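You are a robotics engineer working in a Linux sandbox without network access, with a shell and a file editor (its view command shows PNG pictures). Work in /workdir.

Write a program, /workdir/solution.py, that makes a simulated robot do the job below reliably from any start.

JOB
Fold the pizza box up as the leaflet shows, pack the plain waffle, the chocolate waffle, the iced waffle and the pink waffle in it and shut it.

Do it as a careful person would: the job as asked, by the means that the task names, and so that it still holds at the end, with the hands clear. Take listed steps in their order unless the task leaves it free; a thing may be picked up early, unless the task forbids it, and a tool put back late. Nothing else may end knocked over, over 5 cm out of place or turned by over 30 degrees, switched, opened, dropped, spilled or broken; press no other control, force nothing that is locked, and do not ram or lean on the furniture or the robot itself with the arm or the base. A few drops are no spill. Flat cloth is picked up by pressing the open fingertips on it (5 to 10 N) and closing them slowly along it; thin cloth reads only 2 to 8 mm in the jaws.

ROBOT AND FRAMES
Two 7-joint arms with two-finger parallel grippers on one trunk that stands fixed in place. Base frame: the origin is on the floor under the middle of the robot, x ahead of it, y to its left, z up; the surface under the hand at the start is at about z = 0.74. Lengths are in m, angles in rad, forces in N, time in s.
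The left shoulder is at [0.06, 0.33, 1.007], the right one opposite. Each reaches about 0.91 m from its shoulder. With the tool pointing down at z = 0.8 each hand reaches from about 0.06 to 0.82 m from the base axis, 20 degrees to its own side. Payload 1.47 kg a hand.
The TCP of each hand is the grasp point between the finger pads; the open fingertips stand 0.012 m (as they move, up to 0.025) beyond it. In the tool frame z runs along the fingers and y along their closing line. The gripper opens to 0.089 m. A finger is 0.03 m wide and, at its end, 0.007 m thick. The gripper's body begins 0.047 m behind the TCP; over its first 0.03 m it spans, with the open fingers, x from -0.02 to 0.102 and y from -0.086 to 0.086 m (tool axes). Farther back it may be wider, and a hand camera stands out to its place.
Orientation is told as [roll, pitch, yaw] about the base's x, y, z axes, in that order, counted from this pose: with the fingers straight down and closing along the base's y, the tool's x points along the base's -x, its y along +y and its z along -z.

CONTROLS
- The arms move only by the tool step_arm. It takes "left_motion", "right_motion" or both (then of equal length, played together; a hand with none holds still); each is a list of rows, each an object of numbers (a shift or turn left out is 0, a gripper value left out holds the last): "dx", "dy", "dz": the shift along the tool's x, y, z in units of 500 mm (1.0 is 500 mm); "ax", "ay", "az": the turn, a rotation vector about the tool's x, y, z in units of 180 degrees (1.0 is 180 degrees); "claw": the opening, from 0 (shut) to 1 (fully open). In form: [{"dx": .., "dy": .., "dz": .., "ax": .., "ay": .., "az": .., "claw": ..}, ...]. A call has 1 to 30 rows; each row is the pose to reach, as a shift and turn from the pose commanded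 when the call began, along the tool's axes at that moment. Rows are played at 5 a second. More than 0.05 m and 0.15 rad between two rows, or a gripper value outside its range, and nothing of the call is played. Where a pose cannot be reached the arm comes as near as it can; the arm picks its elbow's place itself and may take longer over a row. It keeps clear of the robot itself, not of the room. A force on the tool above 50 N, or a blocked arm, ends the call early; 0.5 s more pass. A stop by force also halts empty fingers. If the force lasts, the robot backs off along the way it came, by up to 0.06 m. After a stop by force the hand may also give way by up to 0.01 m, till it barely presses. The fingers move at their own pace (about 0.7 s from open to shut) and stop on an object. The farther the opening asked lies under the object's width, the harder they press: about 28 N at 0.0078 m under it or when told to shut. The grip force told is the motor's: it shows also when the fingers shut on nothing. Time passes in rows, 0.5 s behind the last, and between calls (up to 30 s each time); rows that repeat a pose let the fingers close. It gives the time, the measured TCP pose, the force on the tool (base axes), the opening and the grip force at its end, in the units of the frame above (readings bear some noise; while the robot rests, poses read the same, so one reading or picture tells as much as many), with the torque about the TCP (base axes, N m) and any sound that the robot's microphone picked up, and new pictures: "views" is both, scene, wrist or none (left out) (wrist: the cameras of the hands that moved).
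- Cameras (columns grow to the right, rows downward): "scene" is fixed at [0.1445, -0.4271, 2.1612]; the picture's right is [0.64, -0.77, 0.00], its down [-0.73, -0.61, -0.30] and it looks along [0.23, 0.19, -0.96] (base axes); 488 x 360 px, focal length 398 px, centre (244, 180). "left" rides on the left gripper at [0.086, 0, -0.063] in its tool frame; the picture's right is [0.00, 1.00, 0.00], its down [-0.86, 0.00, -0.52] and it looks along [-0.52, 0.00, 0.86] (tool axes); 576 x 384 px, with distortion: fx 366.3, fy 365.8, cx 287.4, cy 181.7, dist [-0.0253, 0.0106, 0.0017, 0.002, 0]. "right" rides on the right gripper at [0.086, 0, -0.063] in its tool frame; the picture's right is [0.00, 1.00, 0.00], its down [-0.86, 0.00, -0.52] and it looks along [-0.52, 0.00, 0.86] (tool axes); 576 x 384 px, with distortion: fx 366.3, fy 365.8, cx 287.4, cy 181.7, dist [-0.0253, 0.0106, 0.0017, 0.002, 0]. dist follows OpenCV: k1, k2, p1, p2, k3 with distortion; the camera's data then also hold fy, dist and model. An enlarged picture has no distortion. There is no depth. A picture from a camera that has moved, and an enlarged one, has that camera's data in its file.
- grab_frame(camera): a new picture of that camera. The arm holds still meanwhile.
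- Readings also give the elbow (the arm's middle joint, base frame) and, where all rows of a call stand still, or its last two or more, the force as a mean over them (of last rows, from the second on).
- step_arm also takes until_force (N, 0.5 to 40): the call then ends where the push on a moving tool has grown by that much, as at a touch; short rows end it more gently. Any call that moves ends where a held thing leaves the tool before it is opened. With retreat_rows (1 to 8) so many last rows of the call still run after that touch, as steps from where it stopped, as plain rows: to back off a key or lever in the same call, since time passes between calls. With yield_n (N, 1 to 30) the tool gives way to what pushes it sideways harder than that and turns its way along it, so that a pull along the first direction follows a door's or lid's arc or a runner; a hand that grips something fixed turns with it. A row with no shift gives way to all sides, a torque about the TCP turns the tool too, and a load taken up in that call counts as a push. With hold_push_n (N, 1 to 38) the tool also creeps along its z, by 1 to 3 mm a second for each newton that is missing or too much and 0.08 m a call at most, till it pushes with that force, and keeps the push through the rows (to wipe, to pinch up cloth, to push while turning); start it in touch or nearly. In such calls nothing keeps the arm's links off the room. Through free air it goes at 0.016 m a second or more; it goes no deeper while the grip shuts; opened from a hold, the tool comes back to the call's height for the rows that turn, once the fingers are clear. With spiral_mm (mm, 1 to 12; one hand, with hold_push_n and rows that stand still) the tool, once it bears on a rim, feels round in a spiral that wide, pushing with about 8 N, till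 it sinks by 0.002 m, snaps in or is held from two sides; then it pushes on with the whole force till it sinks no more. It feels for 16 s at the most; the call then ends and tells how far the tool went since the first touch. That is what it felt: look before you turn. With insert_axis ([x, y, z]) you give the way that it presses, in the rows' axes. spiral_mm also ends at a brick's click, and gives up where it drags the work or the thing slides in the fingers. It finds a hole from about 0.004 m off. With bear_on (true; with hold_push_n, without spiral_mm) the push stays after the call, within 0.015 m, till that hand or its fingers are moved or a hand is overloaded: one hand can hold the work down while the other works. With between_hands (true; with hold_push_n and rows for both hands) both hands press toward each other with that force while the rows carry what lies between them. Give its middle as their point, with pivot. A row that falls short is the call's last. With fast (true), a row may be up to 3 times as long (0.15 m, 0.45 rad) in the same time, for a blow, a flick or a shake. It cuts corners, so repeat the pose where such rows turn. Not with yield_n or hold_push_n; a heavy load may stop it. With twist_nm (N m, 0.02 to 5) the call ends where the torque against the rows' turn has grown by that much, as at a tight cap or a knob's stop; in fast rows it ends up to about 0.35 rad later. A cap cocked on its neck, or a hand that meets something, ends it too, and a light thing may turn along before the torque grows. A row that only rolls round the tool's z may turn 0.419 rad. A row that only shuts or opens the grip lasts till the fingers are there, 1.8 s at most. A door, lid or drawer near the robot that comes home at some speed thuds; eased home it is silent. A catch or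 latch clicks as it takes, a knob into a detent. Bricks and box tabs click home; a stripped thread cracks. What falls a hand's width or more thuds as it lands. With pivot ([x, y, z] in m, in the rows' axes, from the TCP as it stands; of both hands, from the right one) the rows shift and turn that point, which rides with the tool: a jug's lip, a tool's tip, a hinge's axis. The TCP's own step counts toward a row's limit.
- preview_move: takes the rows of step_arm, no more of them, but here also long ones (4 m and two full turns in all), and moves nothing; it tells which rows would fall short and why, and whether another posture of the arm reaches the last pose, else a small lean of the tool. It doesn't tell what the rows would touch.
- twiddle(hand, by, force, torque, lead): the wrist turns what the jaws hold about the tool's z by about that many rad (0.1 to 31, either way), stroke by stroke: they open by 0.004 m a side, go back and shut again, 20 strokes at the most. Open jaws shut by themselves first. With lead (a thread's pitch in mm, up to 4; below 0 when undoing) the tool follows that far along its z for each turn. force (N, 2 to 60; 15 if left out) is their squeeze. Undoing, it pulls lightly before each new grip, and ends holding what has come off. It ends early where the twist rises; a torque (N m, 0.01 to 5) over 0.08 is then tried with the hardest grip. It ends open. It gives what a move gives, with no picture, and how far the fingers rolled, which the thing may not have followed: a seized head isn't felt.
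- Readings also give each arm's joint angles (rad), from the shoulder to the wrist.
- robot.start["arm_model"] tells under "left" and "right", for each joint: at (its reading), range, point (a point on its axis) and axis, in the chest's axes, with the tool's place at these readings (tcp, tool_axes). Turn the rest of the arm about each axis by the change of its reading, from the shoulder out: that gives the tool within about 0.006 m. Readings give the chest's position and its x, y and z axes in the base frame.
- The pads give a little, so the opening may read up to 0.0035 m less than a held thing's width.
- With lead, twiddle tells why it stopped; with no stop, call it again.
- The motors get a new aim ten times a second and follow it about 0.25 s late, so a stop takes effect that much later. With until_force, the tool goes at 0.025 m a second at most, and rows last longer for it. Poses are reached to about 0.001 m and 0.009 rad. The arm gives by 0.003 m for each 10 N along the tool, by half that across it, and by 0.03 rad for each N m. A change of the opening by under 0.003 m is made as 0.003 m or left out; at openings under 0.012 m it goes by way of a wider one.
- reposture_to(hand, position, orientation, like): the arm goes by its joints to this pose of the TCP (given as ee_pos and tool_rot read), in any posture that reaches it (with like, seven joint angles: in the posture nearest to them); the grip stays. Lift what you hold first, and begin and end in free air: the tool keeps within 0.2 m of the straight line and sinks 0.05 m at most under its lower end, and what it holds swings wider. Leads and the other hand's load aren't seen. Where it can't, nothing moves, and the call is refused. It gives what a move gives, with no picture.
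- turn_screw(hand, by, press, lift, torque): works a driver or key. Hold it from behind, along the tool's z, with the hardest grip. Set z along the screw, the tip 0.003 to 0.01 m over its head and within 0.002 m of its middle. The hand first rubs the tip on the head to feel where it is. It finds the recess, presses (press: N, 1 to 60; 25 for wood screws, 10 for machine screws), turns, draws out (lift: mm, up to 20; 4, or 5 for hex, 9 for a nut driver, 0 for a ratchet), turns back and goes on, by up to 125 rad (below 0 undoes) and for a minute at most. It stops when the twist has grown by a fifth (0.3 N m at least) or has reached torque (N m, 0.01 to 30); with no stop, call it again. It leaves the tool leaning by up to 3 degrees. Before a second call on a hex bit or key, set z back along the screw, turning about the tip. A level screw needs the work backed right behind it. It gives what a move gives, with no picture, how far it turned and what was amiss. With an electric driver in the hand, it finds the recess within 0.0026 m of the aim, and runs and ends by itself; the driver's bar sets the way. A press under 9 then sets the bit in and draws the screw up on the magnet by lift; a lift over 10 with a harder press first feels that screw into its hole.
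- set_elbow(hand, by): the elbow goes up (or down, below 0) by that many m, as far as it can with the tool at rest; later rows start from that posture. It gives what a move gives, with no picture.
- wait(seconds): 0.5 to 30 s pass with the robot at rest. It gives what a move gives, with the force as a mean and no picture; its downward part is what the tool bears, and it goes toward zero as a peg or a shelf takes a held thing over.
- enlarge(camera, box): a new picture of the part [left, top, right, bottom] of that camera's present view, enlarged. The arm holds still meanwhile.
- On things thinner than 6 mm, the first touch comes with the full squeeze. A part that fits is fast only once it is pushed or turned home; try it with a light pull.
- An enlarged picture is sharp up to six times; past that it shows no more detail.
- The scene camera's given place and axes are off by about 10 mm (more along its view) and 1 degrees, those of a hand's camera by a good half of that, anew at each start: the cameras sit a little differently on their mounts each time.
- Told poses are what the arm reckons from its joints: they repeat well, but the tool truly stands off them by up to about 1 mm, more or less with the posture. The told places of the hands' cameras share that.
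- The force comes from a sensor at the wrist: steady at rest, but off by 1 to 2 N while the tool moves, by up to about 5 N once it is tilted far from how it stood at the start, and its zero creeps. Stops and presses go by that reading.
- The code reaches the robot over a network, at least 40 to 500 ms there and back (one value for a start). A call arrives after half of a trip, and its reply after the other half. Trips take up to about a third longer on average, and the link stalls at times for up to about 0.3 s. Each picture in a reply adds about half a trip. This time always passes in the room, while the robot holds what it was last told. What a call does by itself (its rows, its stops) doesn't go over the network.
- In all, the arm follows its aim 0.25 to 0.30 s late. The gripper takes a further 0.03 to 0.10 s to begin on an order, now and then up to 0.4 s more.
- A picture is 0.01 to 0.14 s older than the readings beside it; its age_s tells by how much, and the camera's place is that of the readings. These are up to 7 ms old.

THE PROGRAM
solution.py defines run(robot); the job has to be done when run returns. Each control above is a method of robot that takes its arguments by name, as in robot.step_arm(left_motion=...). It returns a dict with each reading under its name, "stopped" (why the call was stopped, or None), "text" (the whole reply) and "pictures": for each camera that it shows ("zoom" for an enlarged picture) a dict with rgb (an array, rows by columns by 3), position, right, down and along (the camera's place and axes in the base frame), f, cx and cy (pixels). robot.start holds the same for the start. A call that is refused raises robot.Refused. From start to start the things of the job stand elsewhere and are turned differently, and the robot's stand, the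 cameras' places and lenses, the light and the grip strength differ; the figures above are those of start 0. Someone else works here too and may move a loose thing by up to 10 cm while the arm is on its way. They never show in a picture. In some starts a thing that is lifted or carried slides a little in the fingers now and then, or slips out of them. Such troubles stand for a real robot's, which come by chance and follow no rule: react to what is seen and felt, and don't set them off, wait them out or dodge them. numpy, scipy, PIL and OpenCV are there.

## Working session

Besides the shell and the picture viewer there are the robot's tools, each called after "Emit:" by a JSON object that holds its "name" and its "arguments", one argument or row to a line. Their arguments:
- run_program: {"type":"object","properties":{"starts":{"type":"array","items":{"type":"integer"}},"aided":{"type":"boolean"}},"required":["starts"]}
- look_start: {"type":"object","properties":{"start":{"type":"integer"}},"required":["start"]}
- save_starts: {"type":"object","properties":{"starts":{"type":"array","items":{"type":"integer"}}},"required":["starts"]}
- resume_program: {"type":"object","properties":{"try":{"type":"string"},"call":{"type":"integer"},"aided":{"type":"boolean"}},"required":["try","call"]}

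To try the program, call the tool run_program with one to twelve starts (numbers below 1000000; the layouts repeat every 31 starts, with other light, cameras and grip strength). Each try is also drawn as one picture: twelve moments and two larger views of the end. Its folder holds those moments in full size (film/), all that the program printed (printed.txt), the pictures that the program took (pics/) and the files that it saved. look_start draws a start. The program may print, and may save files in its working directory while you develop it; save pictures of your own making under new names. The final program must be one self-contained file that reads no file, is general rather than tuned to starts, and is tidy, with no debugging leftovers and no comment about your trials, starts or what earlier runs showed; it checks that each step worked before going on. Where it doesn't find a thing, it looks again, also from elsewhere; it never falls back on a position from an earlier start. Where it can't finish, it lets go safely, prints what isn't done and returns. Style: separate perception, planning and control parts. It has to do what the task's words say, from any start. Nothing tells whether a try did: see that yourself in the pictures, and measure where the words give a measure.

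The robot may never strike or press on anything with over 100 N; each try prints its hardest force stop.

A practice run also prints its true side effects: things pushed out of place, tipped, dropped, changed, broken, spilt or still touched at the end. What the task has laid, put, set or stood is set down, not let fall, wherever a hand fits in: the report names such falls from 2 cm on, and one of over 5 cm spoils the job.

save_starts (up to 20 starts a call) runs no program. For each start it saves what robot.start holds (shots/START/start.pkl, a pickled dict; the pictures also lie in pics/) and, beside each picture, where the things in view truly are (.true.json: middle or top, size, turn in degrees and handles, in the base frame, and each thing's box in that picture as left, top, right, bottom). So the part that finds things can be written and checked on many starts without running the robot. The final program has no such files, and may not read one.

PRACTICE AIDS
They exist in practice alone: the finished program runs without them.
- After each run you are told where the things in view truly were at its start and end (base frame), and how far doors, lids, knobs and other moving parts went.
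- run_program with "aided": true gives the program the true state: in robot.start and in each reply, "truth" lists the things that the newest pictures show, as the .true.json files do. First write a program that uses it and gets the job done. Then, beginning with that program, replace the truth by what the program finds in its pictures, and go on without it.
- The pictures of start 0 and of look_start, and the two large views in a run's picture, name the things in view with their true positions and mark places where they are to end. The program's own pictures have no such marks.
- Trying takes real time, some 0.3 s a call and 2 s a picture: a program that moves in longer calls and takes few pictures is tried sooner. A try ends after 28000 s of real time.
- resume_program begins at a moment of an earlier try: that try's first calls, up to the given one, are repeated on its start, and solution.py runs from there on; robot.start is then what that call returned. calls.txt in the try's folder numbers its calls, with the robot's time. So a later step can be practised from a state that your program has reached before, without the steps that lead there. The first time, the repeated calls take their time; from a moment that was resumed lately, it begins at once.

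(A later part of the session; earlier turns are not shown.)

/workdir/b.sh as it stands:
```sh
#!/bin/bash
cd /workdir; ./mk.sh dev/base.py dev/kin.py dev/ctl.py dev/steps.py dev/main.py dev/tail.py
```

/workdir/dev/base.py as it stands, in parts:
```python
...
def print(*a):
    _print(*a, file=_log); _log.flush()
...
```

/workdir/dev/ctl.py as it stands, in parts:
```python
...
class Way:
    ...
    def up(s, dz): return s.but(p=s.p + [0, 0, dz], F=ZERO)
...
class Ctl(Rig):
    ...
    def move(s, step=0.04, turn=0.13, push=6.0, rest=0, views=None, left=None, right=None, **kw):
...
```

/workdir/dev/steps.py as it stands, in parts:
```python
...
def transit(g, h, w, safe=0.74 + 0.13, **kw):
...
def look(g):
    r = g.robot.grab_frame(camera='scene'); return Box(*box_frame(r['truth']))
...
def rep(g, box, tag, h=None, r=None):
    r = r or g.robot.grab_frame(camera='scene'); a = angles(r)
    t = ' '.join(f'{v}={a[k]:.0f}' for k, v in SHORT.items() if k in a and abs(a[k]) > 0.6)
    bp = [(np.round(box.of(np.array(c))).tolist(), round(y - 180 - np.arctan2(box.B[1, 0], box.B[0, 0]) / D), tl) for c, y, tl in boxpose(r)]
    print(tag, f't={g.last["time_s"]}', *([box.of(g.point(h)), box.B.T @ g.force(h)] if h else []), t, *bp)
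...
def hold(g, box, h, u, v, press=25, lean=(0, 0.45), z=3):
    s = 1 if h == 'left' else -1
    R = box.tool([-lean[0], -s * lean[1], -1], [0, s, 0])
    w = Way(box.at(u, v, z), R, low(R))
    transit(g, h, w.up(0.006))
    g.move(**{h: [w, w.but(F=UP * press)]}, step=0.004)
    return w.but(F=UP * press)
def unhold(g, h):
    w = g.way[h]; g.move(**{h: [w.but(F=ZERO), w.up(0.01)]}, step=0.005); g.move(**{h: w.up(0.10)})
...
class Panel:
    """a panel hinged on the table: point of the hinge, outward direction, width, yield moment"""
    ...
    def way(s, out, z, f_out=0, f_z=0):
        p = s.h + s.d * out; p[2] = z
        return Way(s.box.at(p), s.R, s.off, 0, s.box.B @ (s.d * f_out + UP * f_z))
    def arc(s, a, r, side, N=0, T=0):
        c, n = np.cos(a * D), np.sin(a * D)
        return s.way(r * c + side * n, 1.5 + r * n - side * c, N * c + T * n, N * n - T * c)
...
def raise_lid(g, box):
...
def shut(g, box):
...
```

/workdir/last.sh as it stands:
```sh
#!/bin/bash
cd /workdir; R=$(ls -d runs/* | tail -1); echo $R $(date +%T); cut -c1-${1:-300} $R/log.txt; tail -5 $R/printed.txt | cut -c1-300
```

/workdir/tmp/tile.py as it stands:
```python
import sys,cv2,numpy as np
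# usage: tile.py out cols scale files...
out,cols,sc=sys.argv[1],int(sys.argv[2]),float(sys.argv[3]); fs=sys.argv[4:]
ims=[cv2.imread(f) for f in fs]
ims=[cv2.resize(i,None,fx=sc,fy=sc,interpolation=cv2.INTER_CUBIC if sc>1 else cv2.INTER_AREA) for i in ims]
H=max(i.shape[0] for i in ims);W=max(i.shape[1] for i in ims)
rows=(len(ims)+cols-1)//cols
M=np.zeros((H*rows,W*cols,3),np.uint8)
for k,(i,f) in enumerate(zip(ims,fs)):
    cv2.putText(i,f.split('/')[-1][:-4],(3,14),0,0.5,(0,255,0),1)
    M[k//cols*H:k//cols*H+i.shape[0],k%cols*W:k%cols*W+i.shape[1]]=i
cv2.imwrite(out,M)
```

```bash
cd /workdir; cat dev/steps.py dev/main.py dev/tail.py; cat dev/kin.py
```

```text
SHOULDER = {'left': np.array([0.06, 0.33]), 'right': np.array([0.06, -0.33])}
UP = np.array([0, 0, 1.0]); U = np.array([1.0, 0, 0]); V = np.array([0, 1.0, 0])
def wrap(a): return (a + np.pi) % (2 * np.pi) - np.pi
def bearing(h, p): return np.arctan2(p[1] - SHOULDER[h][1], p[0] - SHOULDER[h][0])
def split(h, w):
    c = np.cross(-UP, w.R[:, 2]); n = np.linalg.norm(c)
    lean = c / max(n, 1e-9) * np.arctan2(n, -w.R[2, 2])
    x = rmat(-lean) @ w.R[:, 0]
    return lean, wrap(np.arctan2(x[1], x[0]) - bearing(h, w.tcp))
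def transit(g, h, w, safe=0.74 + 0.13, **kw):
    a = g.way[h].about(ZERO).but(F=ZERO); b = w.about(ZERO).but(F=ZERO)
    a1 = a.but(p=np.r_[a.p[:2], max(a.p[2], safe)]); b1 = b.but(p=np.r_[b.p[:2], max(b.p[2], safe)])
    (la, ra), (lb, rb) = split(h, a1), split(h, b1)
    roll = g.joints(h)[6] * (1 if h == 'left' else -1); ra = wrap(ra - roll) + roll
    n = int(np.ceil(max(abs(rb - ra) / 0.5, np.linalg.norm(b1.p - a1.p) / 0.16, 1))); ways = [a1]
    for k in range(1, n + 1):
        t = k / n; p = a1.p + (b1.p - a1.p) * t; az = bearing(h, p) + ra + (rb - ra) * t
        ways.append(Way(p, rmat(la + (lb - la) * t) @ toolR(-UP, [np.cos(az), np.sin(az), 0]), claw=a.claw + (b.claw - a.claw) * t))
    return g.move(**{h: ways + [w]}, **kw)
class Box:
    def __init__(s, o, B): s.o, s.B = np.array(o), B
    def at(s, *p): return s.o + s.B @ np.array(p[0] if len(p) == 1 else p, float) / 1000
    def of(s, p): return s.B.T @ (p - s.o) * 1000
    def tool(s, z, x): return s.B @ toolR(z, x)
def look(g):
    r = g.robot.grab_frame(camera='scene'); return Box(*box_frame(r['truth']))
SHORT = {'left side': 'LS', 'right side': 'RS', 'left front ear': 'LF', 'right front ear': 'RF', 'left back ear': 'LB', 'right back ear': 'RB', 'front wall': 'FW', 'wall top': 'WT', 'inner wall': 'IW', 'back wall': 'BW', 'lid': 'LID', 'left lid wing': 'LW', 'right lid wing': 'RW', 'lid flap': 'FL'}
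def rep(g, box, tag, h=None, r=None):
    r = r or g.robot.grab_frame(camera='scene'); a = angles(r)
    t = ' '.join(f'{v}={a[k]:.0f}' for k, v in SHORT.items() if k in a and abs(a[k]) > 0.6)
    bp = [(np.round(box.of(np.array(c))).tolist(), round(y - 180 - np.arctan2(box.B[1, 0], box.B[0, 0]) / D), tl) for c, y, tl in boxpose(r)]
    print(tag, f't={g.last["time_s"]}', *([box.of(g.point(h)), box.B.T @ g.force(h)] if h else []), t, *bp)
OTHER = {'left': 'right', 'right': 'left'}
def hold(g, box, h, u, v, press=25, lean=(0, 0.45), z=3):
    s = 1 if h == 'left' else -1
    R = box.tool([-lean[0], -s * lean[1], -1], [0, s, 0])
    w = Way(box.at(u, v, z), R, low(R))
    transit(g, h, w.up(0.006))
    g.move(**{h: [w, w.but(F=UP * press)]}, step=0.004)
    return w.but(F=UP * press)
def unhold(g, h):
    w = g.way[h]; g.move(**{h: [w.but(F=ZERO), w.up(0.01)]}, step=0.005); g.move(**{h: w.up(0.10)})
def against(g, h, grip, ways, share=0.65, **kw):
    return g.move(**{h: ways, OTHER[h]: [grip.but(F=grip.F - share * w.F * [1, 1, 0]) for w in ways]}, **kw)
class Panel:
    """a panel hinged on the table: point of the hinge, outward direction, width, yield moment"""
    def __init__(s, box, hinge, out, width, moment, cam):
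        s.box, s.h, s.d, s.L, s.M = box, np.array([*hinge, 1.5]), np.array(out, float), width, moment
        s.R = box.tool(-UP - 0.017 * s.d, cam)
        s.off = -np.round(s.R.T @ box.B @ s.d) * [0.0155, 0.0063, 0] + [0, 0, 0.0253]
    def way(s, out, z, f_out=0, f_z=0):
        p = s.h + s.d * out; p[2] = z
        return Way(s.box.at(p), s.R, s.off, 0, s.box.B @ (s.d * f_out + UP * f_z))
    def arc(s, a, r, side, N=0, T=0):
        c, n = np.cos(a * D), np.sin(a * D)
        return s.way(r * c + side * n, 1.5 + r * n - side * c, N * c + T * n, N * n - T * c)
def lift(g, h, grip, P, N=20, top=45):
    transit(g, h, P.way(P.L + 6, 4))
    against(g, h, grip, [P.way(P.L + 6, 0), P.way(P.L + 6, 0, 0, 3), P.way(P.L, 0, 2, 3), P.way(P.L, 0, N / 2, 3), P.way(P.L, 0.3, N, 2)], step=0.004, push=3, rest=1)
    Ty = P.M / P.L * 1000
    against(g, h, grip, [P.arc(a, P.L, 1.2, N, Ty * min(a / 18, 1)) for a in (4, 10, 18, 27, 36, 45) if a <= top], step=0.003, push=3, rest=1)
    rep(g, P.box, 'lifted', h)
    w = P.arc(top, P.L, 1.2)
    against(g, h, grip, [P.way(P.L + 6, P.L * np.sin(top * D))], step=0.005)
def sweep(g, h, grip, P, top=140):
    transit(g, h, P.way(P.L + 6, 3), safe=0)
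    ways = [P.way(P.L - 2, 3)]
    for a in (30, 45, 60, 75):
        c, n = np.cos(a * D), np.sin(a * D)
        ways.append(P.way(P.L * c + 1.5 * n, max(3, P.L * (n - 0.3)), 0.8 * P.M / P.L * 1000))
    def on(a, load=1):
        r = P.L * np.interp(a, [90, 120], [0.68, 0.88])
        return P.arc(a, r, 1.5, 0, load * np.interp(a, [135, 140, 146, 155], [0.2, 0.4, 0.8, 1.1]) / r * 1000)
    ways += [on(a) for a in (90, 105, 120, 135, 140, 146, 155, top) if a <= top]
    against(g, h, grip, ways, step=0.006, rest=2)
    rep(g, P.box, 'swept', h)
    against(g, h, grip, [on(a, 0) for a in (140, 120, 105, 90)] + [P.way(P.L * 0.8, 33)], step=0.012)
    rep(g, P.box, 'left', h)
def sides(g, box, top=154):
    g.jump('right', Way(box.at(100, -120, 160), box.tool(-UP, U)))
    grip = hold(g, box, 'left', 25, 45, 35, lean=(0, 0.5))
    for s in (1, -1):
        lift(g, 'right', grip, Panel(box, (s * 101.5, 45), s * U, 48.3, 0.33, U))
        sweep(g, 'right', grip, Panel(box, (s * 101.5, -35), s * U, 48.3, 0.33, U), 166)
    g.move(right=g.way['right'].up(0.1)); unhold(g, 'left')
def ear(g, box, h, grip, su, sv, top=150, z=22, lean=14):
    R = box.tool(-UP, U); hinge = np.array([su * (101.5 + (z + 10) * np.tan(lean * D)), sv * 103, z])
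    def at(a, r=38, gap=0):
        d = sv * V * np.cos(a * D) - su * U * np.sin(a * D); n = su * U * np.cos(a * D) + sv * V * np.sin(a * D)
        c = np.array([15.5 * np.clip(n[0] * 3, -1, 1), 8 * np.clip(n[1] * 3, -1, 1), 0])
        return Way(box.at(hinge + d * r + n * (1.5 + gap) + c), R, [0, 0, 0.0253])
    transit(g, h, at(-45, gap=14), safe=0.74 + 0.07)
    for part in (np.arange(-45, 91, 15), np.linspace(105, top, 4)):
        against(g, h, grip, [at(a) for a in part], step=0.008, rest=2); rep(g, box, f'ear {part[-1]}', h)
    g.move(**{h: [at(a) for a in np.linspace(top, 60, 5)[1:]]}, step=0.015)
    g.move(**{h: g.way[h].up(0.08)}); rep(g, box, 'ear left', h)
def front_ears(g, box):
    transit(g, 'left', Way(box.at(0, 220, 130), box.tool(-UP, U)))
    grip = hold(g, box, 'right', 0, -70, 25)
    for su in (1, -1):
        ear(g, box, 'left', grip, su, 1, top=168, lean=3)
        P = Panel(box, (su * 101.5, 70), su * U, 48.3, 0.33, U)
        transit(g, 'left', P.way(25, 30), safe=0.74 + 0.07)
        g.move(left=[P.arc(96, 30, 1.5), P.arc(96, 30, 1.5)], step=0.006); g.move(left=[P.way(25, 30), P.way(25, 70)]); rep(g, box, 'nudged')
    unhold(g, 'right')
def e2(a): return np.array([np.cos(a * D), np.sin(a * D)])
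def inner_wall(t1, beta, r):
    """(v, z) of the inner wall's outer face, r from its crease"""
    t2 = np.interp(beta, [0, 60, 110, 180], [0, 10, 20, 90])
    return np.array([106.6, 1.5]) + 48.1 * e2(t1) + 6.7 * e2(t1 + t2) + r * e2(t1 + beta) + 1.5 * e2(t1 + beta - 90)
def front_lift(g, box):
    grip = hold(g, box, 'right', 0, -20, 35)
    P = Panel(box, (0, 158), V, 48, 0.33, V); h = 'left'; N = 18
    transit(g, h, P.way(P.L + 6, 4))
    against(g, h, grip, [P.way(P.L + 6, 0), P.way(P.L + 6, 0, 0, 3), P.way(P.L, 0, 2, 3), P.way(P.L, 0, N / 2, 3), P.way(P.L, 0.3, N, 2)], step=0.004, push=3, rest=1); rep(g, box, 'pre', h)
    for part in ((4, 10, 18), (27, 36), (48, 60)):
        against(g, h, grip, [P.arc(a, P.L, 1.2, N, 6.9 * min(a / 36, 1)) for a in part], step=0.003, push=3, rest=1); rep(g, box, 'lift', h)
    against(g, h, grip, [P.way(P.L + 6, 42)], step=0.005); rep(g, box, 'off', h)
    unhold(g, 'right'); print('CALL', g.n)
def jaw(box, u, vz, lean, op, edge=0, F=(0, 0), cam=U, tilt=0):
    """the -v finger's pad edge (edge=0) or back edge at (u, v, z)"""
    R = box.tool([-np.tan(tilt * D), -np.tan(lean * D), -1], cam); s = -np.sign(R[:, 1] @ box.B[:, 1])
    return Way(box.at(u, *vz), R, [0, s * (op / 2 + edge) / 1000, tipz(op / 1000) + 0.0003], op / 88.8, box.B @ [0, F[0], F[1]])
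def roller(box, t1, beta, r, lean, N=0, T=0, u=0, t2=None):
    t2 = np.interp(beta, [0, 60, 140, 180], [0, 10, 20, 80]) if t2 is None else t2
    d, n, e = e2(t1 + beta), e2(t1 + beta - 90), e2(-lean)
    p = np.array([106.6, 1.5]) + 48.1 * e2(t1) + 6.7 * e2(t1 + t2) + r * d + n * (1.5 + 6.3 * abs(e @ n))
    return Way(box.at(u, *p), box.tool([0, -np.tan(lean * D), -1], U), [0, 0, 0.0253], 0, box.B @ np.r_[0, N * n + T * d])
def front_roll(g, box):
    h = 'left'; grip = hold(g, box, 'right', 0, -60, 25)
    W = lambda vz, lean, edge, F=(0, 0), tilt=0: jaw(box, 0, vz, lean, 0, edge, F, U, tilt)
    transit(g, h, W((215, 7), 25, 6), safe=0)
    ways = []
    for t1, beta, lean in ((0, 22, 25), (8, 38, 25), (18, 46, 25), (30, 50, 25)):
        p = inner_wall(t1, beta, 45) - 12 * e2(max(t1 + beta, 90 - lean + 7)); p[1] = max(p[1], 7)
        ways.append(W(p, lean, 6, (2 * (t1 > 0), -1.5 * (t1 > 0))))
    against(g, h, grip, ways, step=0.005, rest=1); rep(g, box, 'A', h)
    for a in ((48, 60, 32, 18, 5, 2), (68, 68, 31, 10, 5, 2), (78, 80, 30, 5, 7, 3), (82, 100, 31, 0, 8, 2), (84, 120, 33, -5, 9), (86, 140, 34, -10, 9), (88, 160, 35, -15, 9), (90, 172, 36, -18, 9), (90, 180, 36, -18, 12)):
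        against(g, h, grip, [roller(box, *a)], step=0.004, rest=2); rep(g, box, f'B {a[:2]}', h)
    print('CALL', g.n)
    g.move(left=g.way['left'], right=g.way['right'], views='both')
def holdway(box, h, u, v, press=25, lean=(0, 0.45), z=3):
    s = 1 if h == 'left' else -1
    R = box.tool([-lean[0], -s * lean[1], -1], [0, s, 0])
    return Way(box.at(u, v, z), R, low(R), F=UP * press)
def adopt(g, h, w):
    g.way[h] = w; g.cmd[h] = g.command(h, w)[:2]; g.claw[h] = w.claw
def wall(t1, t2, t3, r, side=0):
    return np.array([106.6, 1.5]) + 48.1 * e2(t1) + 6.7 * e2(t1 + t2) + r * e2(t1 + t2 + t3) + side * e2(t1 + t2 + t3 - 90)
def front(g, box):
    h = 'left'; grip = hold(g, box, 'right', 0, -60, 36); HALF = 15.5
    def W(p, edge, F=(0, 0), lean=1):
        return Way(box.at(0, *p), box.tool([0, -np.tan(lean * D), -1], -V), [edge * HALF / 1000, 0, 0.0253], 0, box.B @ [0, F[0], F[1]])
    def go(ways, tag, step=0.005, share=0.65):
        r = against(g, h, grip, ways, share=share, step=step, push=3, rest=1); rep(g, box, f'{tag} {box.B.T @ g.force("right")}', h); return r
    transit(g, h, W((212, 4), 1))
    go([W((212, 0), 1), W((212, 0), 1, (0, 3)), W((206, 0), 1, (2, 3)), W((206, 0), 1, (9, 3)), W((206, 0.3), 1, (18, 2))], 'pre', 0.004)
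    def lifted(b):
        t2 = min(b / 2, 14 - max(b - 28, 0) * 0.15)
        return W(wall(0, t2, b - t2, 44.6, 1.2), 1, 18 * e2(b) + 6.6 * min(b / 30, 1) * e2(b - 90))
    go([lifted(b) for b in (4, 10, 18, 28, 38, 48, 58)], 'lift', 0.003)
    go([W((208, 34), 1), W((212, 20), 1, lean=20), W((212, 14), 1, lean=20)], 'off', 0.008)
    ways = []
    for t1, t2, t3 in ((0, 0, 22), (8, 5, 31), (18, 7, 36), (30, 7, 38)):
        p = wall(t1, t2, t3, 45, 1.5) - 10 * e2(max(t1 + t2 + t3, 72)); p[1] = max(p[1], 14)
        ways.append(W(p, 1, (2.5 * (t1 > 0), -1.5 * (t1 > 0)), 20))
    go(ways, 'A')
    def on(t1, t2, t3, r, N, lean, edge=1, most=None, gap=0):
        a = t1 + t2 + t3 - 90
        return W(wall(t1, t2, t3, r, 1.5 + gap), edge, N * e2(a if most is None else most), lean)
    go([on(48, 8, 38, 36, 2.5, 25, most=10), on(70, 8, 38, 36, 2.5, 25, most=20), on(91, 9, 38, 36, 3.5, 25, most=30)], 'up', 0.007)
    go([on(91, 14, 49, 5.5, 14, 25, -1), on(91, 20, 44, 5.5, 22, 25, -1)], 'break', 0.003)
    go([on(91, 35, 36, 5.5, 20, 25, -1), on(91, 50, 34, 5.5, 16, 22, -1)], 'roll', 0.002)
    go([on(91, 70, 33, 6, 14, 18, -1, 90), on(91, 88, 33, 7, 13, 14, -1, 90)], 'roll', 0.002)
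    print('CALL', g.n)
    go([on(91, 95, 40, 13, 11, 8, -1, 100), on(91, 98, 50, 22, 9, 2, -1, 118)], 'slide', 0.003)
    go([on(91, 98, 58, 32, 6, -3, -1, 135), W((80, 5), -1, (-6, 1), -5)], 'slide', 0.003)
    print('CALL', g.n)
    for v, N in ((82, 12), (84, 17), (88, 21), (93, 23), (97, 23), (98.5, 25)):
        r = go([W((v, 5.5), -1, (-N, -0.25 * N), -5)], 'home', 0.002, 0.6)
        if 'click' in r['text']: break
    go([W((98.5, 5.5), -1, lean=-5), W((85, 15), -1, lean=-5), W((70, 70), -1)], 'free', 0.01)
def back_ears(g, box):
    transit(g, 'right', Way(box.at(0, -220, 130), box.tool(-UP, U)))
    grip = hold(g, box, 'left', 0, 30, 25, lean=(0, 0.25))
    for su in (1, -1):
        ear(g, box, 'right', grip, su, -1, top=168, lean=3)
    unhold(g, 'left')
def wings(g, box, tops=(166, 166, 166)):
    g.move(right=Way(box.at(100, -380, 160), box.tool(-UP, U)))
    grip = hold(g, box, 'left', 15, -225, 36, lean=(0, 0.45))
    for s, top in zip((1, -1), tops):
        lift(g, 'right', grip, Panel(box, (s * 97.2, -255), s * U, 38, 0.31, U), N=21)
        sweep(g, 'right', grip, Panel(box, (s * 97.2, -305), s * U, 38, 0.31, U), top)
    lift(g, 'right', grip, Panel(box, (15, -357.4), -V, 38, 0.31, -V), N=21)
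    sweep(g, 'right', grip, Panel(box, (15, -357.4), -V, 38, 0.31, -V), tops[2])
    g.move(right=g.way['right'].up(0.1)); unhold(g, 'left')
def lidpt(b, l, r, side=1.5):
    return np.array([-106.6, 1.5]) + 48 * e2(180 - b) + r * e2(180 - b - l) + side * e2(270 - b - l)
def pusher(box, p, F=(0, 0), lean=0, u=0):
    """the +v edge of the closed tip at p=(v, z)"""
    return Way(box.at(u, *p), box.tool([0, -np.tan(lean * D), -1], -V), [-0.0155, 0, 0.0253], 0, box.B @ [0, F[0], F[1]])
def raise_lid(g, box):
    grip = hold(g, box, 'left', 0, 50, 20); h = 'right'
    def W(b, l, lean, claw, back=0, F=0):
        R = box.tool([0, -np.tan(lean * D), -1], U)
        return Way(box.at(0, *lidpt(b, l, 202.8, 0)), R, [0, 0, 0.034 + back], claw, box.B @ np.r_[0, -F * e2(180 - b - l)])
    def go(ways, tag, step=0.015):
        against(g, h, grip, ways, step=step, rest=1); rep(g, box, tag, h)
    transit(g, h, W(0, 0, 5, 0.4, 0.04))
    go([W(0, 0, 5, 0.4), W(0, 0, 5, 0), W(0, 0, 5, 0)], 'grip')
    go([W(b, l, 5 + (b + l) / 2, 0, F=2) for b, l in ((4, 3), (10, 7), (20, 8), (30, 7))], 'up')
    go([W(b, l, 5 + (b + l) / 2, 0, F=1) for b, l in ((45, 5), (60, 5), (75, 5), (91, 5))], 'up')
    go([W(b, l, lean, 0) for b, l, lean in ((70, 3, 50), (55, 1, 48), (40, 0, 45))], 'back')
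    go([W(40, 0, 45, 0.5), W(40, 0, 45, 0.5), W(40, 0, 45, 0.5, 0.05)], 'open')
    g.move(right=g.way[h].up(0.05))
    unhold(g, 'left'); rep(g, box, 'free')
def shut(g, box):
    h = 'right'
    def W(p, F=(0, 0), lean=0):
        return Way(box.at(0, *p), box.tool([0, -np.tan(lean * D), -1], U), [0, -0.0063, 0.0253], 0, box.B @ [0, F[0], F[1]])
    def go(ways, tag, step=0.012):
        g.move(right=ways, step=step, rest=1); rep(g, box, tag, h)
    grip = hold(g, box, 'left', 0, 122, 12, lean=(0, 0.3), z=51)
    transit(g, h, W((-385, 50), lean=-60), safe=0.74 + 0.22)
    go([W((-315, 50), lean=-60)] + [W(lidpt(b, 3, 180), lean=-60) for b in (22, 35)], 'under')
    go([W(lidpt(b, l, 180), lean=lean) for b, l, lean in ((50, 4, -50), (65, 6, -35), (80, 8, -20))], 'a')
    go([W(lidpt(b, l, r), 1.5 * e2(180 - l), lean=lean) for b, l, r, lean in ((91, 12, 175, -10), (91, 25, 160, -5))], 'a')
    for l, r in ((35, 145), (45, 130), (55, 120), (65, 110), (75, 110), (82, 110), (88, 110), (90, 110)):
        go([W(lidpt(91, l, r), 2 * e2(min(180 - l + 15, 180)), -5)], f'shut {l}', 0.008)
        if np.linalg.norm(g.force(h)) > 9: break
    else: go([W(lidpt(90, 90, 110), (-3, 8), -5)], 'press')
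    g.move(left=g.way['left'], right=g.way['right'], views='both')
    g.move(right=g.way['right'].up(0.1)); rep(g, box, 'off')
    unhold(g, 'left'); rep(g, box, 'off')

def run(robot):
    g = Ctl(robot); box = look(g); h = 'right'
    grip = hold(g, box, 'left', 15, -205, 20)
    P = Panel(box, (-97.2, -300), -U, 38, 0.31, -V)
    transit(g, h, P.way(30, 25))
    def go(a, T=0, wait=0):
        g.move(right=[P.arc(x, 30, 1.5, 0, T) for x in a], step=0.008, rest=2); rep(g, box, f'at {a[-1]} {T}', h)
        if wait: g.last = g.robot.wait(seconds=wait); rep(g, box, 'waited', h)
    def back(): g.move(right=[P.arc(x, 30, 1.5) for x in (140, 115, 90, 60)], step=0.015); rep(g, box, 'back')
    go([75, 90], 1, 1); go([105, 120], 3, 20); back()
    go([90, 120, 140], 4); go([160], 5); back()
    go([90, 120, 140, 160], 5, 20); back()
    for T in (8, 12, 18):
        go([90, 120, 140, 160], 3); go([172], T); back()

_run = run
def run(robot):
    try: _run(robot)
    except Exception as e:
        import traceback; print(traceback.format_exc()[-900:])

class Chain:
    def __init__(s, start, hand):
        m = start['arm_model'][hand]
        A = np.array(start['chest axes']).T; c = np.array(start['chest position'])
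        s.q0 = np.array(m['at']); s.lo, s.hi = np.array(m['range']).T
        s.pt = np.array(m['point']) @ A.T + c
        s.ax = np.array([unit(a) for a in m['axis']]) @ A.T
        s.tcp = A @ m['tcp'] + c
        s.R = Rot.from_matrix(A @ np.array(m['tool_axes']).T).as_matrix()
        s.K = np.array([[[0, -a[2], a[1]], [a[2], 0, -a[0]], [-a[1], a[0], 0]] for a in s.ax]); s.K2 = s.K @ s.K
        s.side = 1 if hand == 'left' else -1
    def fk(s, q):
        d = q - s.q0
        Rs = np.eye(3) + np.sin(d)[:, None, None] * s.K + (1 - np.cos(d))[:, None, None] * s.K2
        R = np.eye(3); t = np.zeros(3); P = np.empty((7, 3)); A = np.empty((7, 3))
        for i in range(7):
            P[i] = R @ s.pt[i] + t; A[i] = R @ s.ax[i]
            R = R @ Rs[i]; t = P[i] - R @ s.pt[i]
        return R @ s.tcp + t, R @ s.R, P, A
    def ik(s, p, R, q, rest=None, iters=60, gain=0.2):
        q = np.array(q, float)
        for k in range(iters):
            x, S, P, A = s.fk(q)
            e = np.r_[p - x, 0.3 * rvec(R @ S.T)]
            J = np.vstack([np.cross(A, x - P).T, 0.3 * A.T])
            Ji = J.T @ np.linalg.inv(J @ J.T + 1e-4 * np.eye(6))
            dq = Ji @ e
            if rest is not None and k < iters - 8: dq += (np.eye(7) - Ji @ J) @ (rest - q) * gain
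            m = np.abs(dq).max()
            if m > 0.3: dq *= 0.3 / m
            q = np.clip(q + dq, s.lo + 0.02, s.hi - 0.02)
            if m < 1e-4: break
        return q, np.linalg.norm(e)

REST = np.array([0.5, 0.0, 0.0, 1.5, 0.0, 1.3, 0.0])
def solve(ch, p, R, q=None):
    best = None
    for q7 in (-2, 0, 2):
        for q1, q3 in ((0.5, 0), (0.0, 0.6)):
            seed = np.array([q1, 0.2, q3, 1.4, 0, 1.2, q7])
            rest = seed.copy(); rest[6] = 0
            qq, e = ch.ik(p, R, seed, None)
            cost = e * 1000 + abs(qq[2]) * 0.3 + abs(qq[4]) * 0.3 + max(0, abs(qq[6]) - 2.5) * 3
            if best is None or cost < best[0]: best = (cost, qq, e)
    return best[1], best[2]
def posture(g, h, p, R, q=None):
    if not hasattr(g, 'chain'): g.chain = {k: Chain(g.robot.start, k) for k in ('left', 'right')}
    if q is None: q, e = solve(g.chain[h], p, R)
    r = g.last = g.robot.reposture_to(hand=h, position=[float(x) for x in p], orientation=[float(x) for x in R_to_rpy(R)], like=[float(x) for x in q]); g.n += 1
    g.cmd[h] = (np.array(p), R)
    print('  posture', h, np.round(q, 2), r[h + '_joint angles'], r['stopped'])
    return r
```

```bash
cd /workdir; ls pics tmp | head -80; ls runs | tail -8; cat shots/21/pics/000_scene.true.json | python3 -c "import json,sys; d=json.load(sys.stdin); [print(json.dumps(t)[:600]) for t in (d if isinstance(d,list) else d.get('things',d))]" | head -40
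```

```text
pics:

tmp:
a.png
b.png
fitc.py
geo.py
k1.py
line.py
m0.png
m1.png
m2.png
mont.py
ortho.py
tile.py
042_start21
043_start21
044_start21
045_start21
046_start21
047_start21
048_start21
049_start21
{"name": "pizza box", "centre": [0.503, -0.113, 0.741], "size": [0.203, 0.213, 0.003], "yaw": 180.0, "tilt": 0, "foot_top_z": [0.74, 0.743], "box": [240, 139, 322, 235]}
{"name": "plain waffle", "centre": [0.554, 0.261, 0.757], "size": [0.052, 0.078, 0.019], "yaw": 6.0, "tilt": 0, "foot_top_z": [0.748, 0.767], "box": [165, 89, 196, 117]}
{"name": "pizza box inside", "top": [0.503, -0.115, 0.743], "size": [0.176, 0.176], "yaw": 180.0}
{"name": "chocolate waffle", "centre": [0.466, 0.256, 0.757], "size": [0.052, 0.078, 0.019], "yaw": 1.0, "tilt": 0, "foot_top_z": [0.748, 0.767], "box": [149, 113, 181, 142]}
{"name": "iced waffle", "centre": [0.547, 0.386, 0.757], "size": [0.052, 0.078, 0.019], "yaw": -1.0, "tilt": 0, "foot_top_z": [0.748, 0.767], "box": [130, 67, 161, 97]}
{"name": "pink waffle", "centre": [0.459, 0.381, 0.757], "size": [0.052, 0.078, 0.019], "yaw": 5.0, "tilt": 0, "foot_top_z": [0.748, 0.767], "box": [114, 92, 146, 120]}
{"name": "pizza box right front ear", "centre": [0.378, 0.02, 0.741], "handles": [[0.382, 0.042, 0.741]], "moves": "turns", "axis": [1.0, 0.0, 0.0], "pivot": [0.377, -0.01, 0.741], "now": -0.0, "shut_open": [90.0, 0.0]}
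{"name": "waffle board", "centre": [0.506, 0.321, 0.744], "size": [0.185, 0.27, 0.008], "yaw": 3.0, "tilt": 0, "foot_top_z": [0.74, 0.748], "box": [109, 59, 210, 154]}
{"name": "pizza box right side", "centre": [0.378, -0.113, 0.741], "moves": "turns", "axis": [0.0, 1.0, 0.0], "pivot": [0.402, -0.113, 0.741], "now": 0.0, "shut_open": [90.0, 0.0]}
{"name": "pizza box front wall", "centre": [0.503, 0.018, 0.741], "moves": "turns", "axis": [1.0, 0.0, 0.0], "pivot": [0.503, -0.006, 0.741], "now": -0.0, "shut_open": [90.0, 0.0], "box": [223, 130, 263, 173]}
{"name": "pizza box wall top", "centre": [0.503, 0.045, 0.741], "moves": "turns", "axis": [1.0, 0.0, 0.0], "pivot": [0.503, 0.042, 0.741], "now": 0.0, "shut_open": [90.0, 0.0], "box": [220, 131, 250, 170]}
{"name": "pizza box inner wall", "centre": [0.503, 0.072, 0.741], "handles": [[0.503, 0.088, 0.741]], "moves": "turns", "axis": [1.0, 0.0, 0.0], "pivot": [0.503, 0.049, 0.741], "now": 0.0, "shut_open": [90.0, 0.0], "box": [199, 123, 248, 177]}
{"name": "pizza box right back ear", "centre": [0.378, -0.243, 0.741], "handles": [[0.382, -0.264, 0.741]], "moves": "turns", "axis": [-1.0, 0.0, 0.0], "pivot": [0.377, -0.216, 0.741], "now": 0.0, "shut_open": [90.0, 0.0], "box": [285, 238, 298, 256]}
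{"name": "pizza box back wall", "centre": [0.503, -0.244, 0.741], "moves": "turns", "axis": [-1.0, 0.0, 0.0], "pivot": [0.503, -0.219, 0.741], "now": -0.0, "shut_open": [90.0, 0.0], "box": [285, 179, 336, 246]}
{"name": "pizza box left front ear", "centre": [0.629, 0.02, 0.741], "handles": [[0.619, 0.042, 0.741]], "moves": "turns", "axis": [1.0, 0.0, 0.0], "pivot": [0.63, -0.01, 0.741], "now": -0.0, "shut_open": [90.0, 0.0], "box": [249, 120, 272, 139]}
{"name": "pizza box left side", "centre": [0.629, -0.113, 0.741], "moves": "turns", "axis": [0.0, -1.0, 0.0], "pivot": [0.605, -0.113, 0.741], "now": 0.0, "shut_open": [90.0, 0.0], "box": [264, 127, 330, 179]}
```

```bash
cd /workdir; ls runs/001*/ runs/001*/pics | head -40; grep -l leaflet -r runs/*/log.txt | head; ls runs/0{01,02,03}*/pics | head -60
```

```text
runs/002_start1/pics:
000_left.json
000_left.png
000_right.json
000_right.png
000_scene.json
000_scene.pngls: cannot access 'runs/001*/': No such file or directory
ls: cannot access 'runs/001*/pics': No such file or directory
ls: cannot access 'runs/001*/pics': No such file or directory
ls: cannot access 'runs/003*/pics': No such file or directory
```

```bash
cd /workdir; ls runs; for d in runs/00*; do echo $d $(ls $d/pics | wc -l) $(ls $d/pics | grep zoom | head -3); done
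```

```text
002_start1
004_start9
005_start21
006_start21
007_start21
008_start21
009_start21
010_start21
011_start21
012_start21
013_start21
014_start21
015_start21
016_start21
017_start21
018_start21
019_start21
020_start21
021_start21
022_start21
023_start21
024_start21
025_start21
026_start21
027_start21
028_start21
029_start21
030_start21
031_start21
032_start10
032_start12
032_start20
032_start30
033_start21
034_start21
035_start21
036_start21
037_start21
038_start21
039_start21
040_start21
041_start21
042_start21
043_start21
044_start21
045_start21
046_start21
047_start21
048_start21
049_start21
runs/002_start1 6
runs/004_start9 22 001_zoom.json 001_zoom.png 002_zoom.json
runs/005_start21 60 009_zoom.json 009_zoom.png 014_zoom.json
runs/006_start21 16
runs/007_start21 16
runs/008_start21 22
runs/009_start21 26
```

```bash
cd /workdir; ls runs/004_start9/pics | grep png; python3 -c "
from PIL import Image
import glob
for f in sorted(glob.glob('runs/004_start9/pics/*.png')): print(f, Image.open(f).size)"
```

```text
000_left.png
000_right.png
000_scene.png
001_zoom.png
002_zoom.png
003_zoom.png
004_zoom.png
005_zoom.png
006_zoom.png
007_zoom.png
008_zoom.png
runs/004_start9/pics/000_left.png (576, 384)
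runs/004_start9/pics/000_right.png (576, 384)
runs/004_start9/pics/000_scene.png (488, 360)
runs/004_start9/pics/001_zoom.png (488, 360)
runs/004_start9/pics/002_zoom.png (488, 360)
runs/004_start9/pics/003_zoom.png (488, 360)
runs/004_start9/pics/004_zoom.png (488, 360)
runs/004_start9/pics/005_zoom.png (488, 360)
runs/004_start9/pics/006_zoom.png (488, 360)
runs/004_start9/pics/007_zoom.png (488, 360)
runs/004_start9/pics/008_zoom.png (488, 360)
```

```bash
cd /workdir; python3 tmp/tile.py tmp/a.png 3 1.0 runs/004_start9/pics/00[1-8]_zoom.png
```

```text
(no output)
```

View /workdir/tmp/a.png

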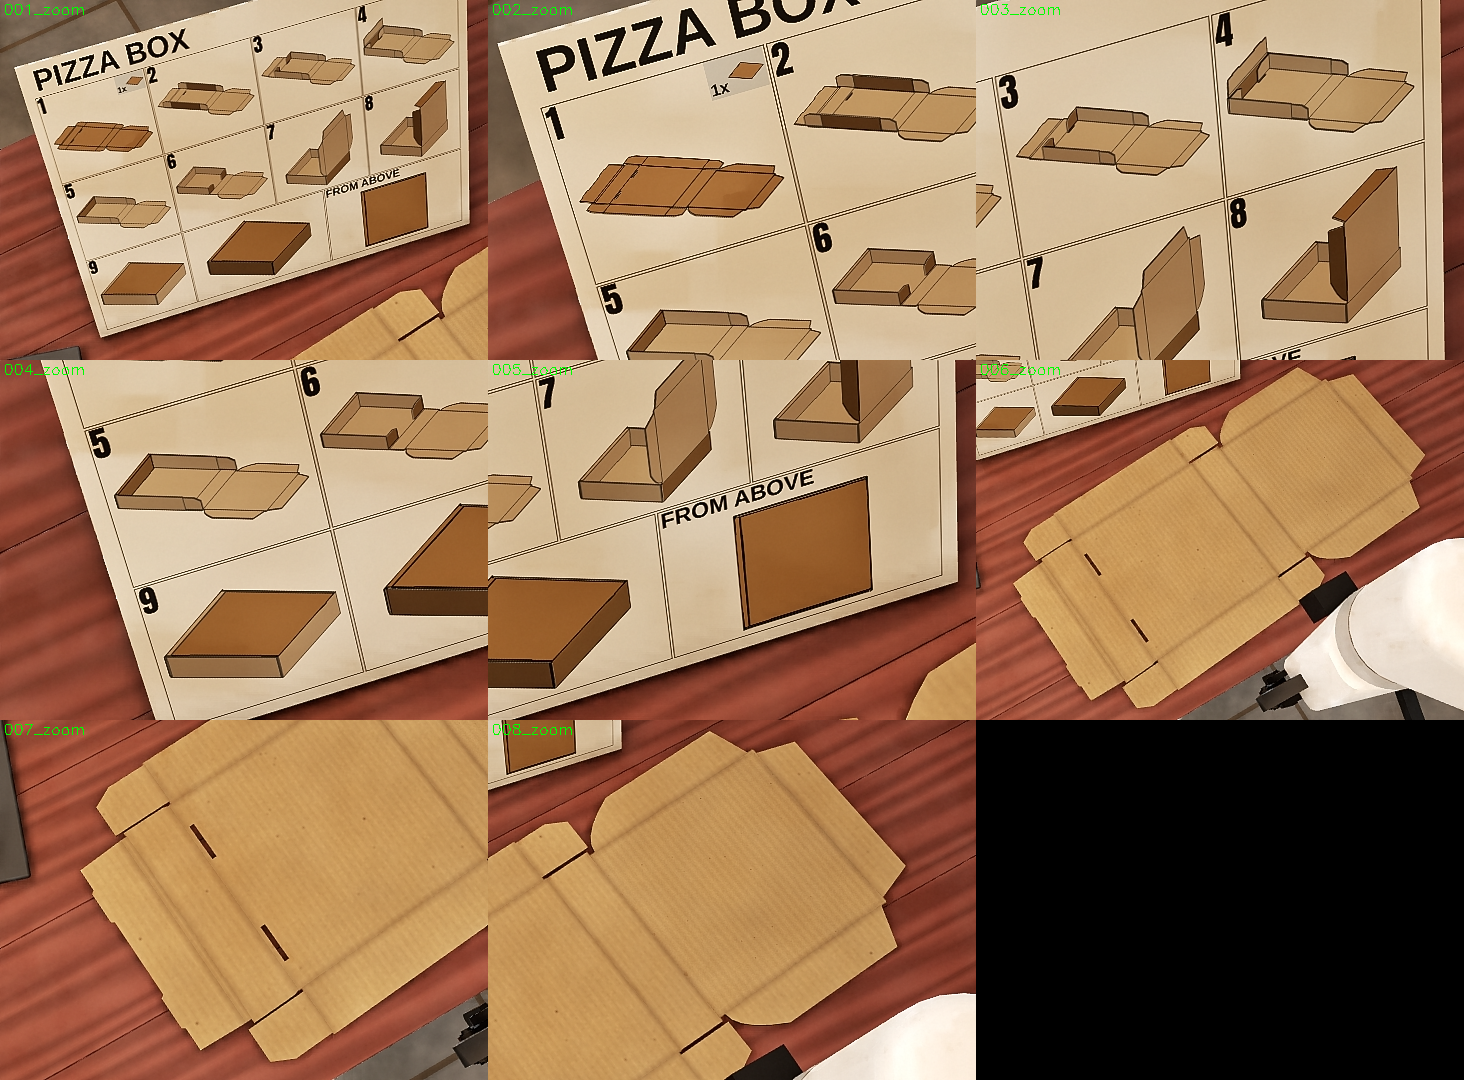

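```bash
cd /workdir; cat > dev/main.py <<'EOF'

def run(robot):
    g = Ctl(robot); box = look(g); h = 'right'
    grip = hold(g, box, 'left', 15, -205, 25)
    P = Panel(box, (-97.2, -300), -U, 38, 0.31, -V)
    transit(g, h, P.way(30, 25))
    def go(a, T=0, wait=0):
        g.move(right=[P.arc(x, 30, 1.5, 0, T) for x in a], step=0.008, rest=2); rep(g, box, f'at {a[-1]} {T}', h)
    def back(): g.move(right=[P.arc(x, 30, 1.5) for x in (140, 115, 90, 60, 45)], step=0.015); rep(g, box, 'back')
    go([75, 90, 120, 140, 160], 3); go([172], 28); back()
    g.move(right=g.way['right'].up(0.1)); unhold(g, 'left'); box = look(g); rep(g, box, 'free')
    print('CALL', g.n)
    raise_lid(g, box); box = look(g); print('CALL', g.n)
    shut(g, box)
    g.last = robot.wait(seconds=5); rep(g, box, 'end')
EOF
./b.sh
```

```text
(no output)
```

Emit:
{"name": "resume_program", "arguments": {
  "try": "044_start21",
  "call": 183,
  "aided": true
}}

```text
start 21: the program ran to its end; ended at 467 s after 54 calls; force stops 0; side effects: none; picture: runs/050_start21/film.png
truly, at the start (base frame, m): pizza box middle [0.503, -0.113, 0.741], turned 180.0 degrees; plain waffle middle [0.554, 0.261, 0.757], turned 6.0 degrees; pizza box inside top [0.503, -0.115, 0.743], turned 180.0 degrees; chocolate waffle middle [0.466, 0.256, 0.757], turned 1.0 degrees; iced waffle middle [0.547, 0.386, 0.757], turned -1.0 degrees; pink waffle middle [0.459, 0.381, 0.757], turned 5.0 degrees; pizza box right front ear middle [0.378, 0.02, 0.741], turned to -0.0 degrees (shut 90.0, open 0.0); waffle board middle [0.506, 0.321, 0.744], turned 3.0 degrees; pizza box right side middle [0.378, -0.113, 0.741], turned to 0.0 degrees (shut 90.0, open 0.0); pizza box front wall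 middle [0.503, 0.018, 0.741], turned to -0.0 degrees (shut 90.0, open 0.0); pizza box wall top middle [0.503, 0.045, 0.741], turned to 0.0 degrees (shut 90.0, open 0.0); pizza box inner wall middle [0.503, 0.072, 0.741], turned to 0.0 degrees (shut 90.0, open 0.0); pizza box right back ear middle [0.378, -0.243, 0.741], turned to 0.0 degrees (shut 90.0, open 0.0); pizza box back wall middle [0.503, -0.244, 0.741], turned to -0.0 degrees (shut 90.0, open 0.0); pizza box left front ear middle [0.629, 0.02, 0.741], turned to -0.0 degrees (shut 90.0, open 0.0); pizza box left side middle [0.629, -0.113, 0.741], turned to 0.0 degrees (shut 90.0, open 0.0)
truly, at the end (base frame, m): pizza box middle [0.501, -0.017, 0.741], turned -178.0 degrees; plain waffle middle [0.554, 0.261, 0.757], turned 6.0 degrees; pizza box inside top [0.501, -0.018, 0.743], turned -178.0 degrees; chocolate waffle middle [0.466, 0.256, 0.757], turned 1.0 degrees; iced waffle middle [0.547, 0.386, 0.757], turned -1.0 degrees; pizza box wall top middle [0.498, 0.087, 0.789], turned to 94.7 degrees (shut 90.0, open 0.0); pizza box front wall middle [0.498, 0.09, 0.766], turned to 89.4 degrees (shut 90.0, open 0.0); pizza box inner wall middle [0.498, 0.083, 0.765], turned to 84.4 degrees (shut 90.0, open 0.0); pizza box right side middle [0.4, -0.02, 0.766], turned to 89.8 degrees (shut 90.0, open 0.0); pizza box left side middle [0.603, -0.014, 0.766], turned to 89.9 degrees (shut 90.0, open 0.0); pizza box lid middle [0.508, -0.233, 0.841], turned to 14.8 degrees (shut 90.0, open 0.0); pizza box left lid wing middle [0.602, -0.219, 0.857], turned to 96.3 degrees (shut 90.0, open 0.0); pizza box right lid wing middle [0.407, -0.225, 0.856], turned to 78.6 degrees (shut 90.0, open 0.0); pizza box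 lid flap middle [0.509, -0.287, 0.928], turned to 93.8 degrees (shut 90.0, open 0.0); pizza box right back ear middle [0.43, -0.122, 0.766], turned to 90.5 degrees (shut 90.0, open 0.0); pizza box left back ear middle [0.579, -0.117, 0.766], turned to 91.1 degrees (shut 90.0, open 0.0)
truly, parts that move: pizza box right front ear turns from 90 (shut) to 0 (open) degrees: -0 at the start, -0 to -0 on the way, -0 at the end; pizza box right side turns from 90 (shut) to 0 (open) degrees: 0 at the start, 0 to 89.9 on the way, 89.8 at the end; pizza box front wall turns from 90 (shut) to 0 (open) degrees: -0 at the start, -0 to 89.5 on the way, 89.4 at the end; pizza box wall top turns from 90 (shut) to 0 (open) degrees: 0 at the start, 0 to 94.8 on the way, 94.7 at the end; pizza box inner wall turns from 90 (shut) to 0 (open) degrees: 0 at the start, 0 to 84.4 on the way, 84.4 at the end; pizza box right back ear turns from 90 (shut) to 0 (open) degrees: 0 at the start, 0 to 91.2 on the way, 90.5 at the end; pizza box back wall turns from 90 (shut) to 0 (open) degrees: -0 at the start, -0 to 90.6 on the way, 32.2 at the end; pizza box left front ear turns from 90 (shut) to 0 (open) degrees: -0 at the start, -0 to -0 on the way, -0 at the end
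```

```bash
cd /workdir; ./last.sh 260
```

```text
runs/050_start21 23:43:27
at 160 3 t=380.4 [ -68.6 -300.1   13.8] [-0.9 -0.8  4.4] LS=90 RS=90 WT=95 IW=84 LW=96 RW=157 FL=95 ([0.0, 0.0, 2.0], -360, 0)
at 172 28 t=383.0 [ -67.3 -299.7    5.6] [-1.6 -0.3 23. ] LS=90 RS=90 WT=95 IW=84 LW=96 RW=172 FL=95 ([0.0, 0.0, 2.0], -360, 0)
back t=386.2 LS=90 RS=90 WT=95 IW=84 LW=96 RW=70 FL=95 ([0.0, 0.0, 2.0], -360, 0)
free t=391.6 LS=90 RS=90 WT=95 IW=84 LW=96 RW=78 FL=95 ([0.0, 0.0, 2.0], -360, 0)
CALL 9
grip t=405.5 [  -1.4 -357.7    2. ] [-0.1  0.8  0.2] LS=90 RS=90 LB=91 WT=95 IW=84 LW=96 RW=78 FL=95 ([0.0, 0.0, 1.0], -360, 0)
up t=409.3 [  -1.6 -310.6  148. ] [ 1.3  4.7 -4.6] LS=90 RS=90 WT=95 IW=84 BW=27 LID=10 LW=96 RW=78 FL=76 ([0.0, 0.0, 2.0], -360, 0)
up t=414.5 [ -0.5 -85.  251.4] [ 2.1 -0.7 -1.6] LS=90 RS=90 BW=88 LID=9 LW=96 RW=78 FL=47 ([0.0, 0.0, 1.0], -360, 0)
back t=419.3 [  -0.3 -298.4  164. ] [ 0.2 -0.1  0.1] LS=90 RS=90 WT=95 IW=84 BW=39 LID=1 LW=96 RW=78 FL=95 ([0.0, 0.0, 1.0], -360, 0)
open t=422.3 [  -0.7 -298.6  163.5] [0.2 0.1 0. ] LS=90 RS=90 WT=95 IW=84 BW=26 LID=-1 LW=96 RW=78 FL=94 ([0.0, 0.0, 1.0], -360, 0)
free t=427.4 LS=90 RS=90 WT=95 IW=84 BW=26 LID=-1 LW=96 RW=78 FL=94 ([0.0, 0.0, 1.0], -360, 0)
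CALL 20
under t=440.8 [  -1.2 -289.   138.8] [ 0.2 -0.3 -0.2] LS=90 RS=90 WT=95 IW=84 BW=39 LW=96 RW=78 FL=94 ([1.0, -1.0, 1.0], -360, 0)
a t=445.8 [   0.1 -122.6  229.2] [ 0.2 -0.5 -0.1] LS=90 RS=90 WT=95 IW=84 BW=81 LID=7 LW=96 RW=78 FL=94 ([1.0, 3.0, 2.0], -360, 0)
a t=448.9 [ -0.8 -36.5 194. ] [ 0.2 -0.7  0.5] LS=90 RS=90 WT=95 IW=84 BW=90 LID=25 LW=96 RW=79 FL=94 ([1.0, 3.0, 2.0], -360, 0)
shut 35 t=451.1 [ -0.4 -21.3 167.5] [ 0.4 -0.9  0.6] LS=90 WT=95 IW=84 BW=90 LID=34 LW=96 RW=79 FL=94 ([1.0, 3.0, 2.0], -360, 0)
shut 45 t=453.3 [  0.9 -13.3 146.4] [-1.1 -3.6  9.9] LS=90 WT=95 IW=84 BW=91 LID=42 LW=96 RW=78 FL=94 ([2.0, 5.0, 1.0], -360, 0)
off t=456.5 LS=90 RS=90 LB=91 RB=90 FW=89 WT=95 IW=84 BW=32 LID=15 LW=96 RW=79 FL=94 ([2.0, 5.0, 1.0], -360, 0)
off t=459.9 LS=90 RS=90 LB=91 RB=90 FW=89 WT=95 IW=84 BW=32 LID=15 LW=96 RW=79 FL=94 ([2.0, 5.0, 1.0], -360, 0)
end t=466.1 LS=90 RS=90 LB=91 RB=90 FW=89 WT=95 IW=84 BW=32 LID=15 LW=96 RW=79 FL=94 ([2.0, 5.0, 1.0], -360, 0)
```

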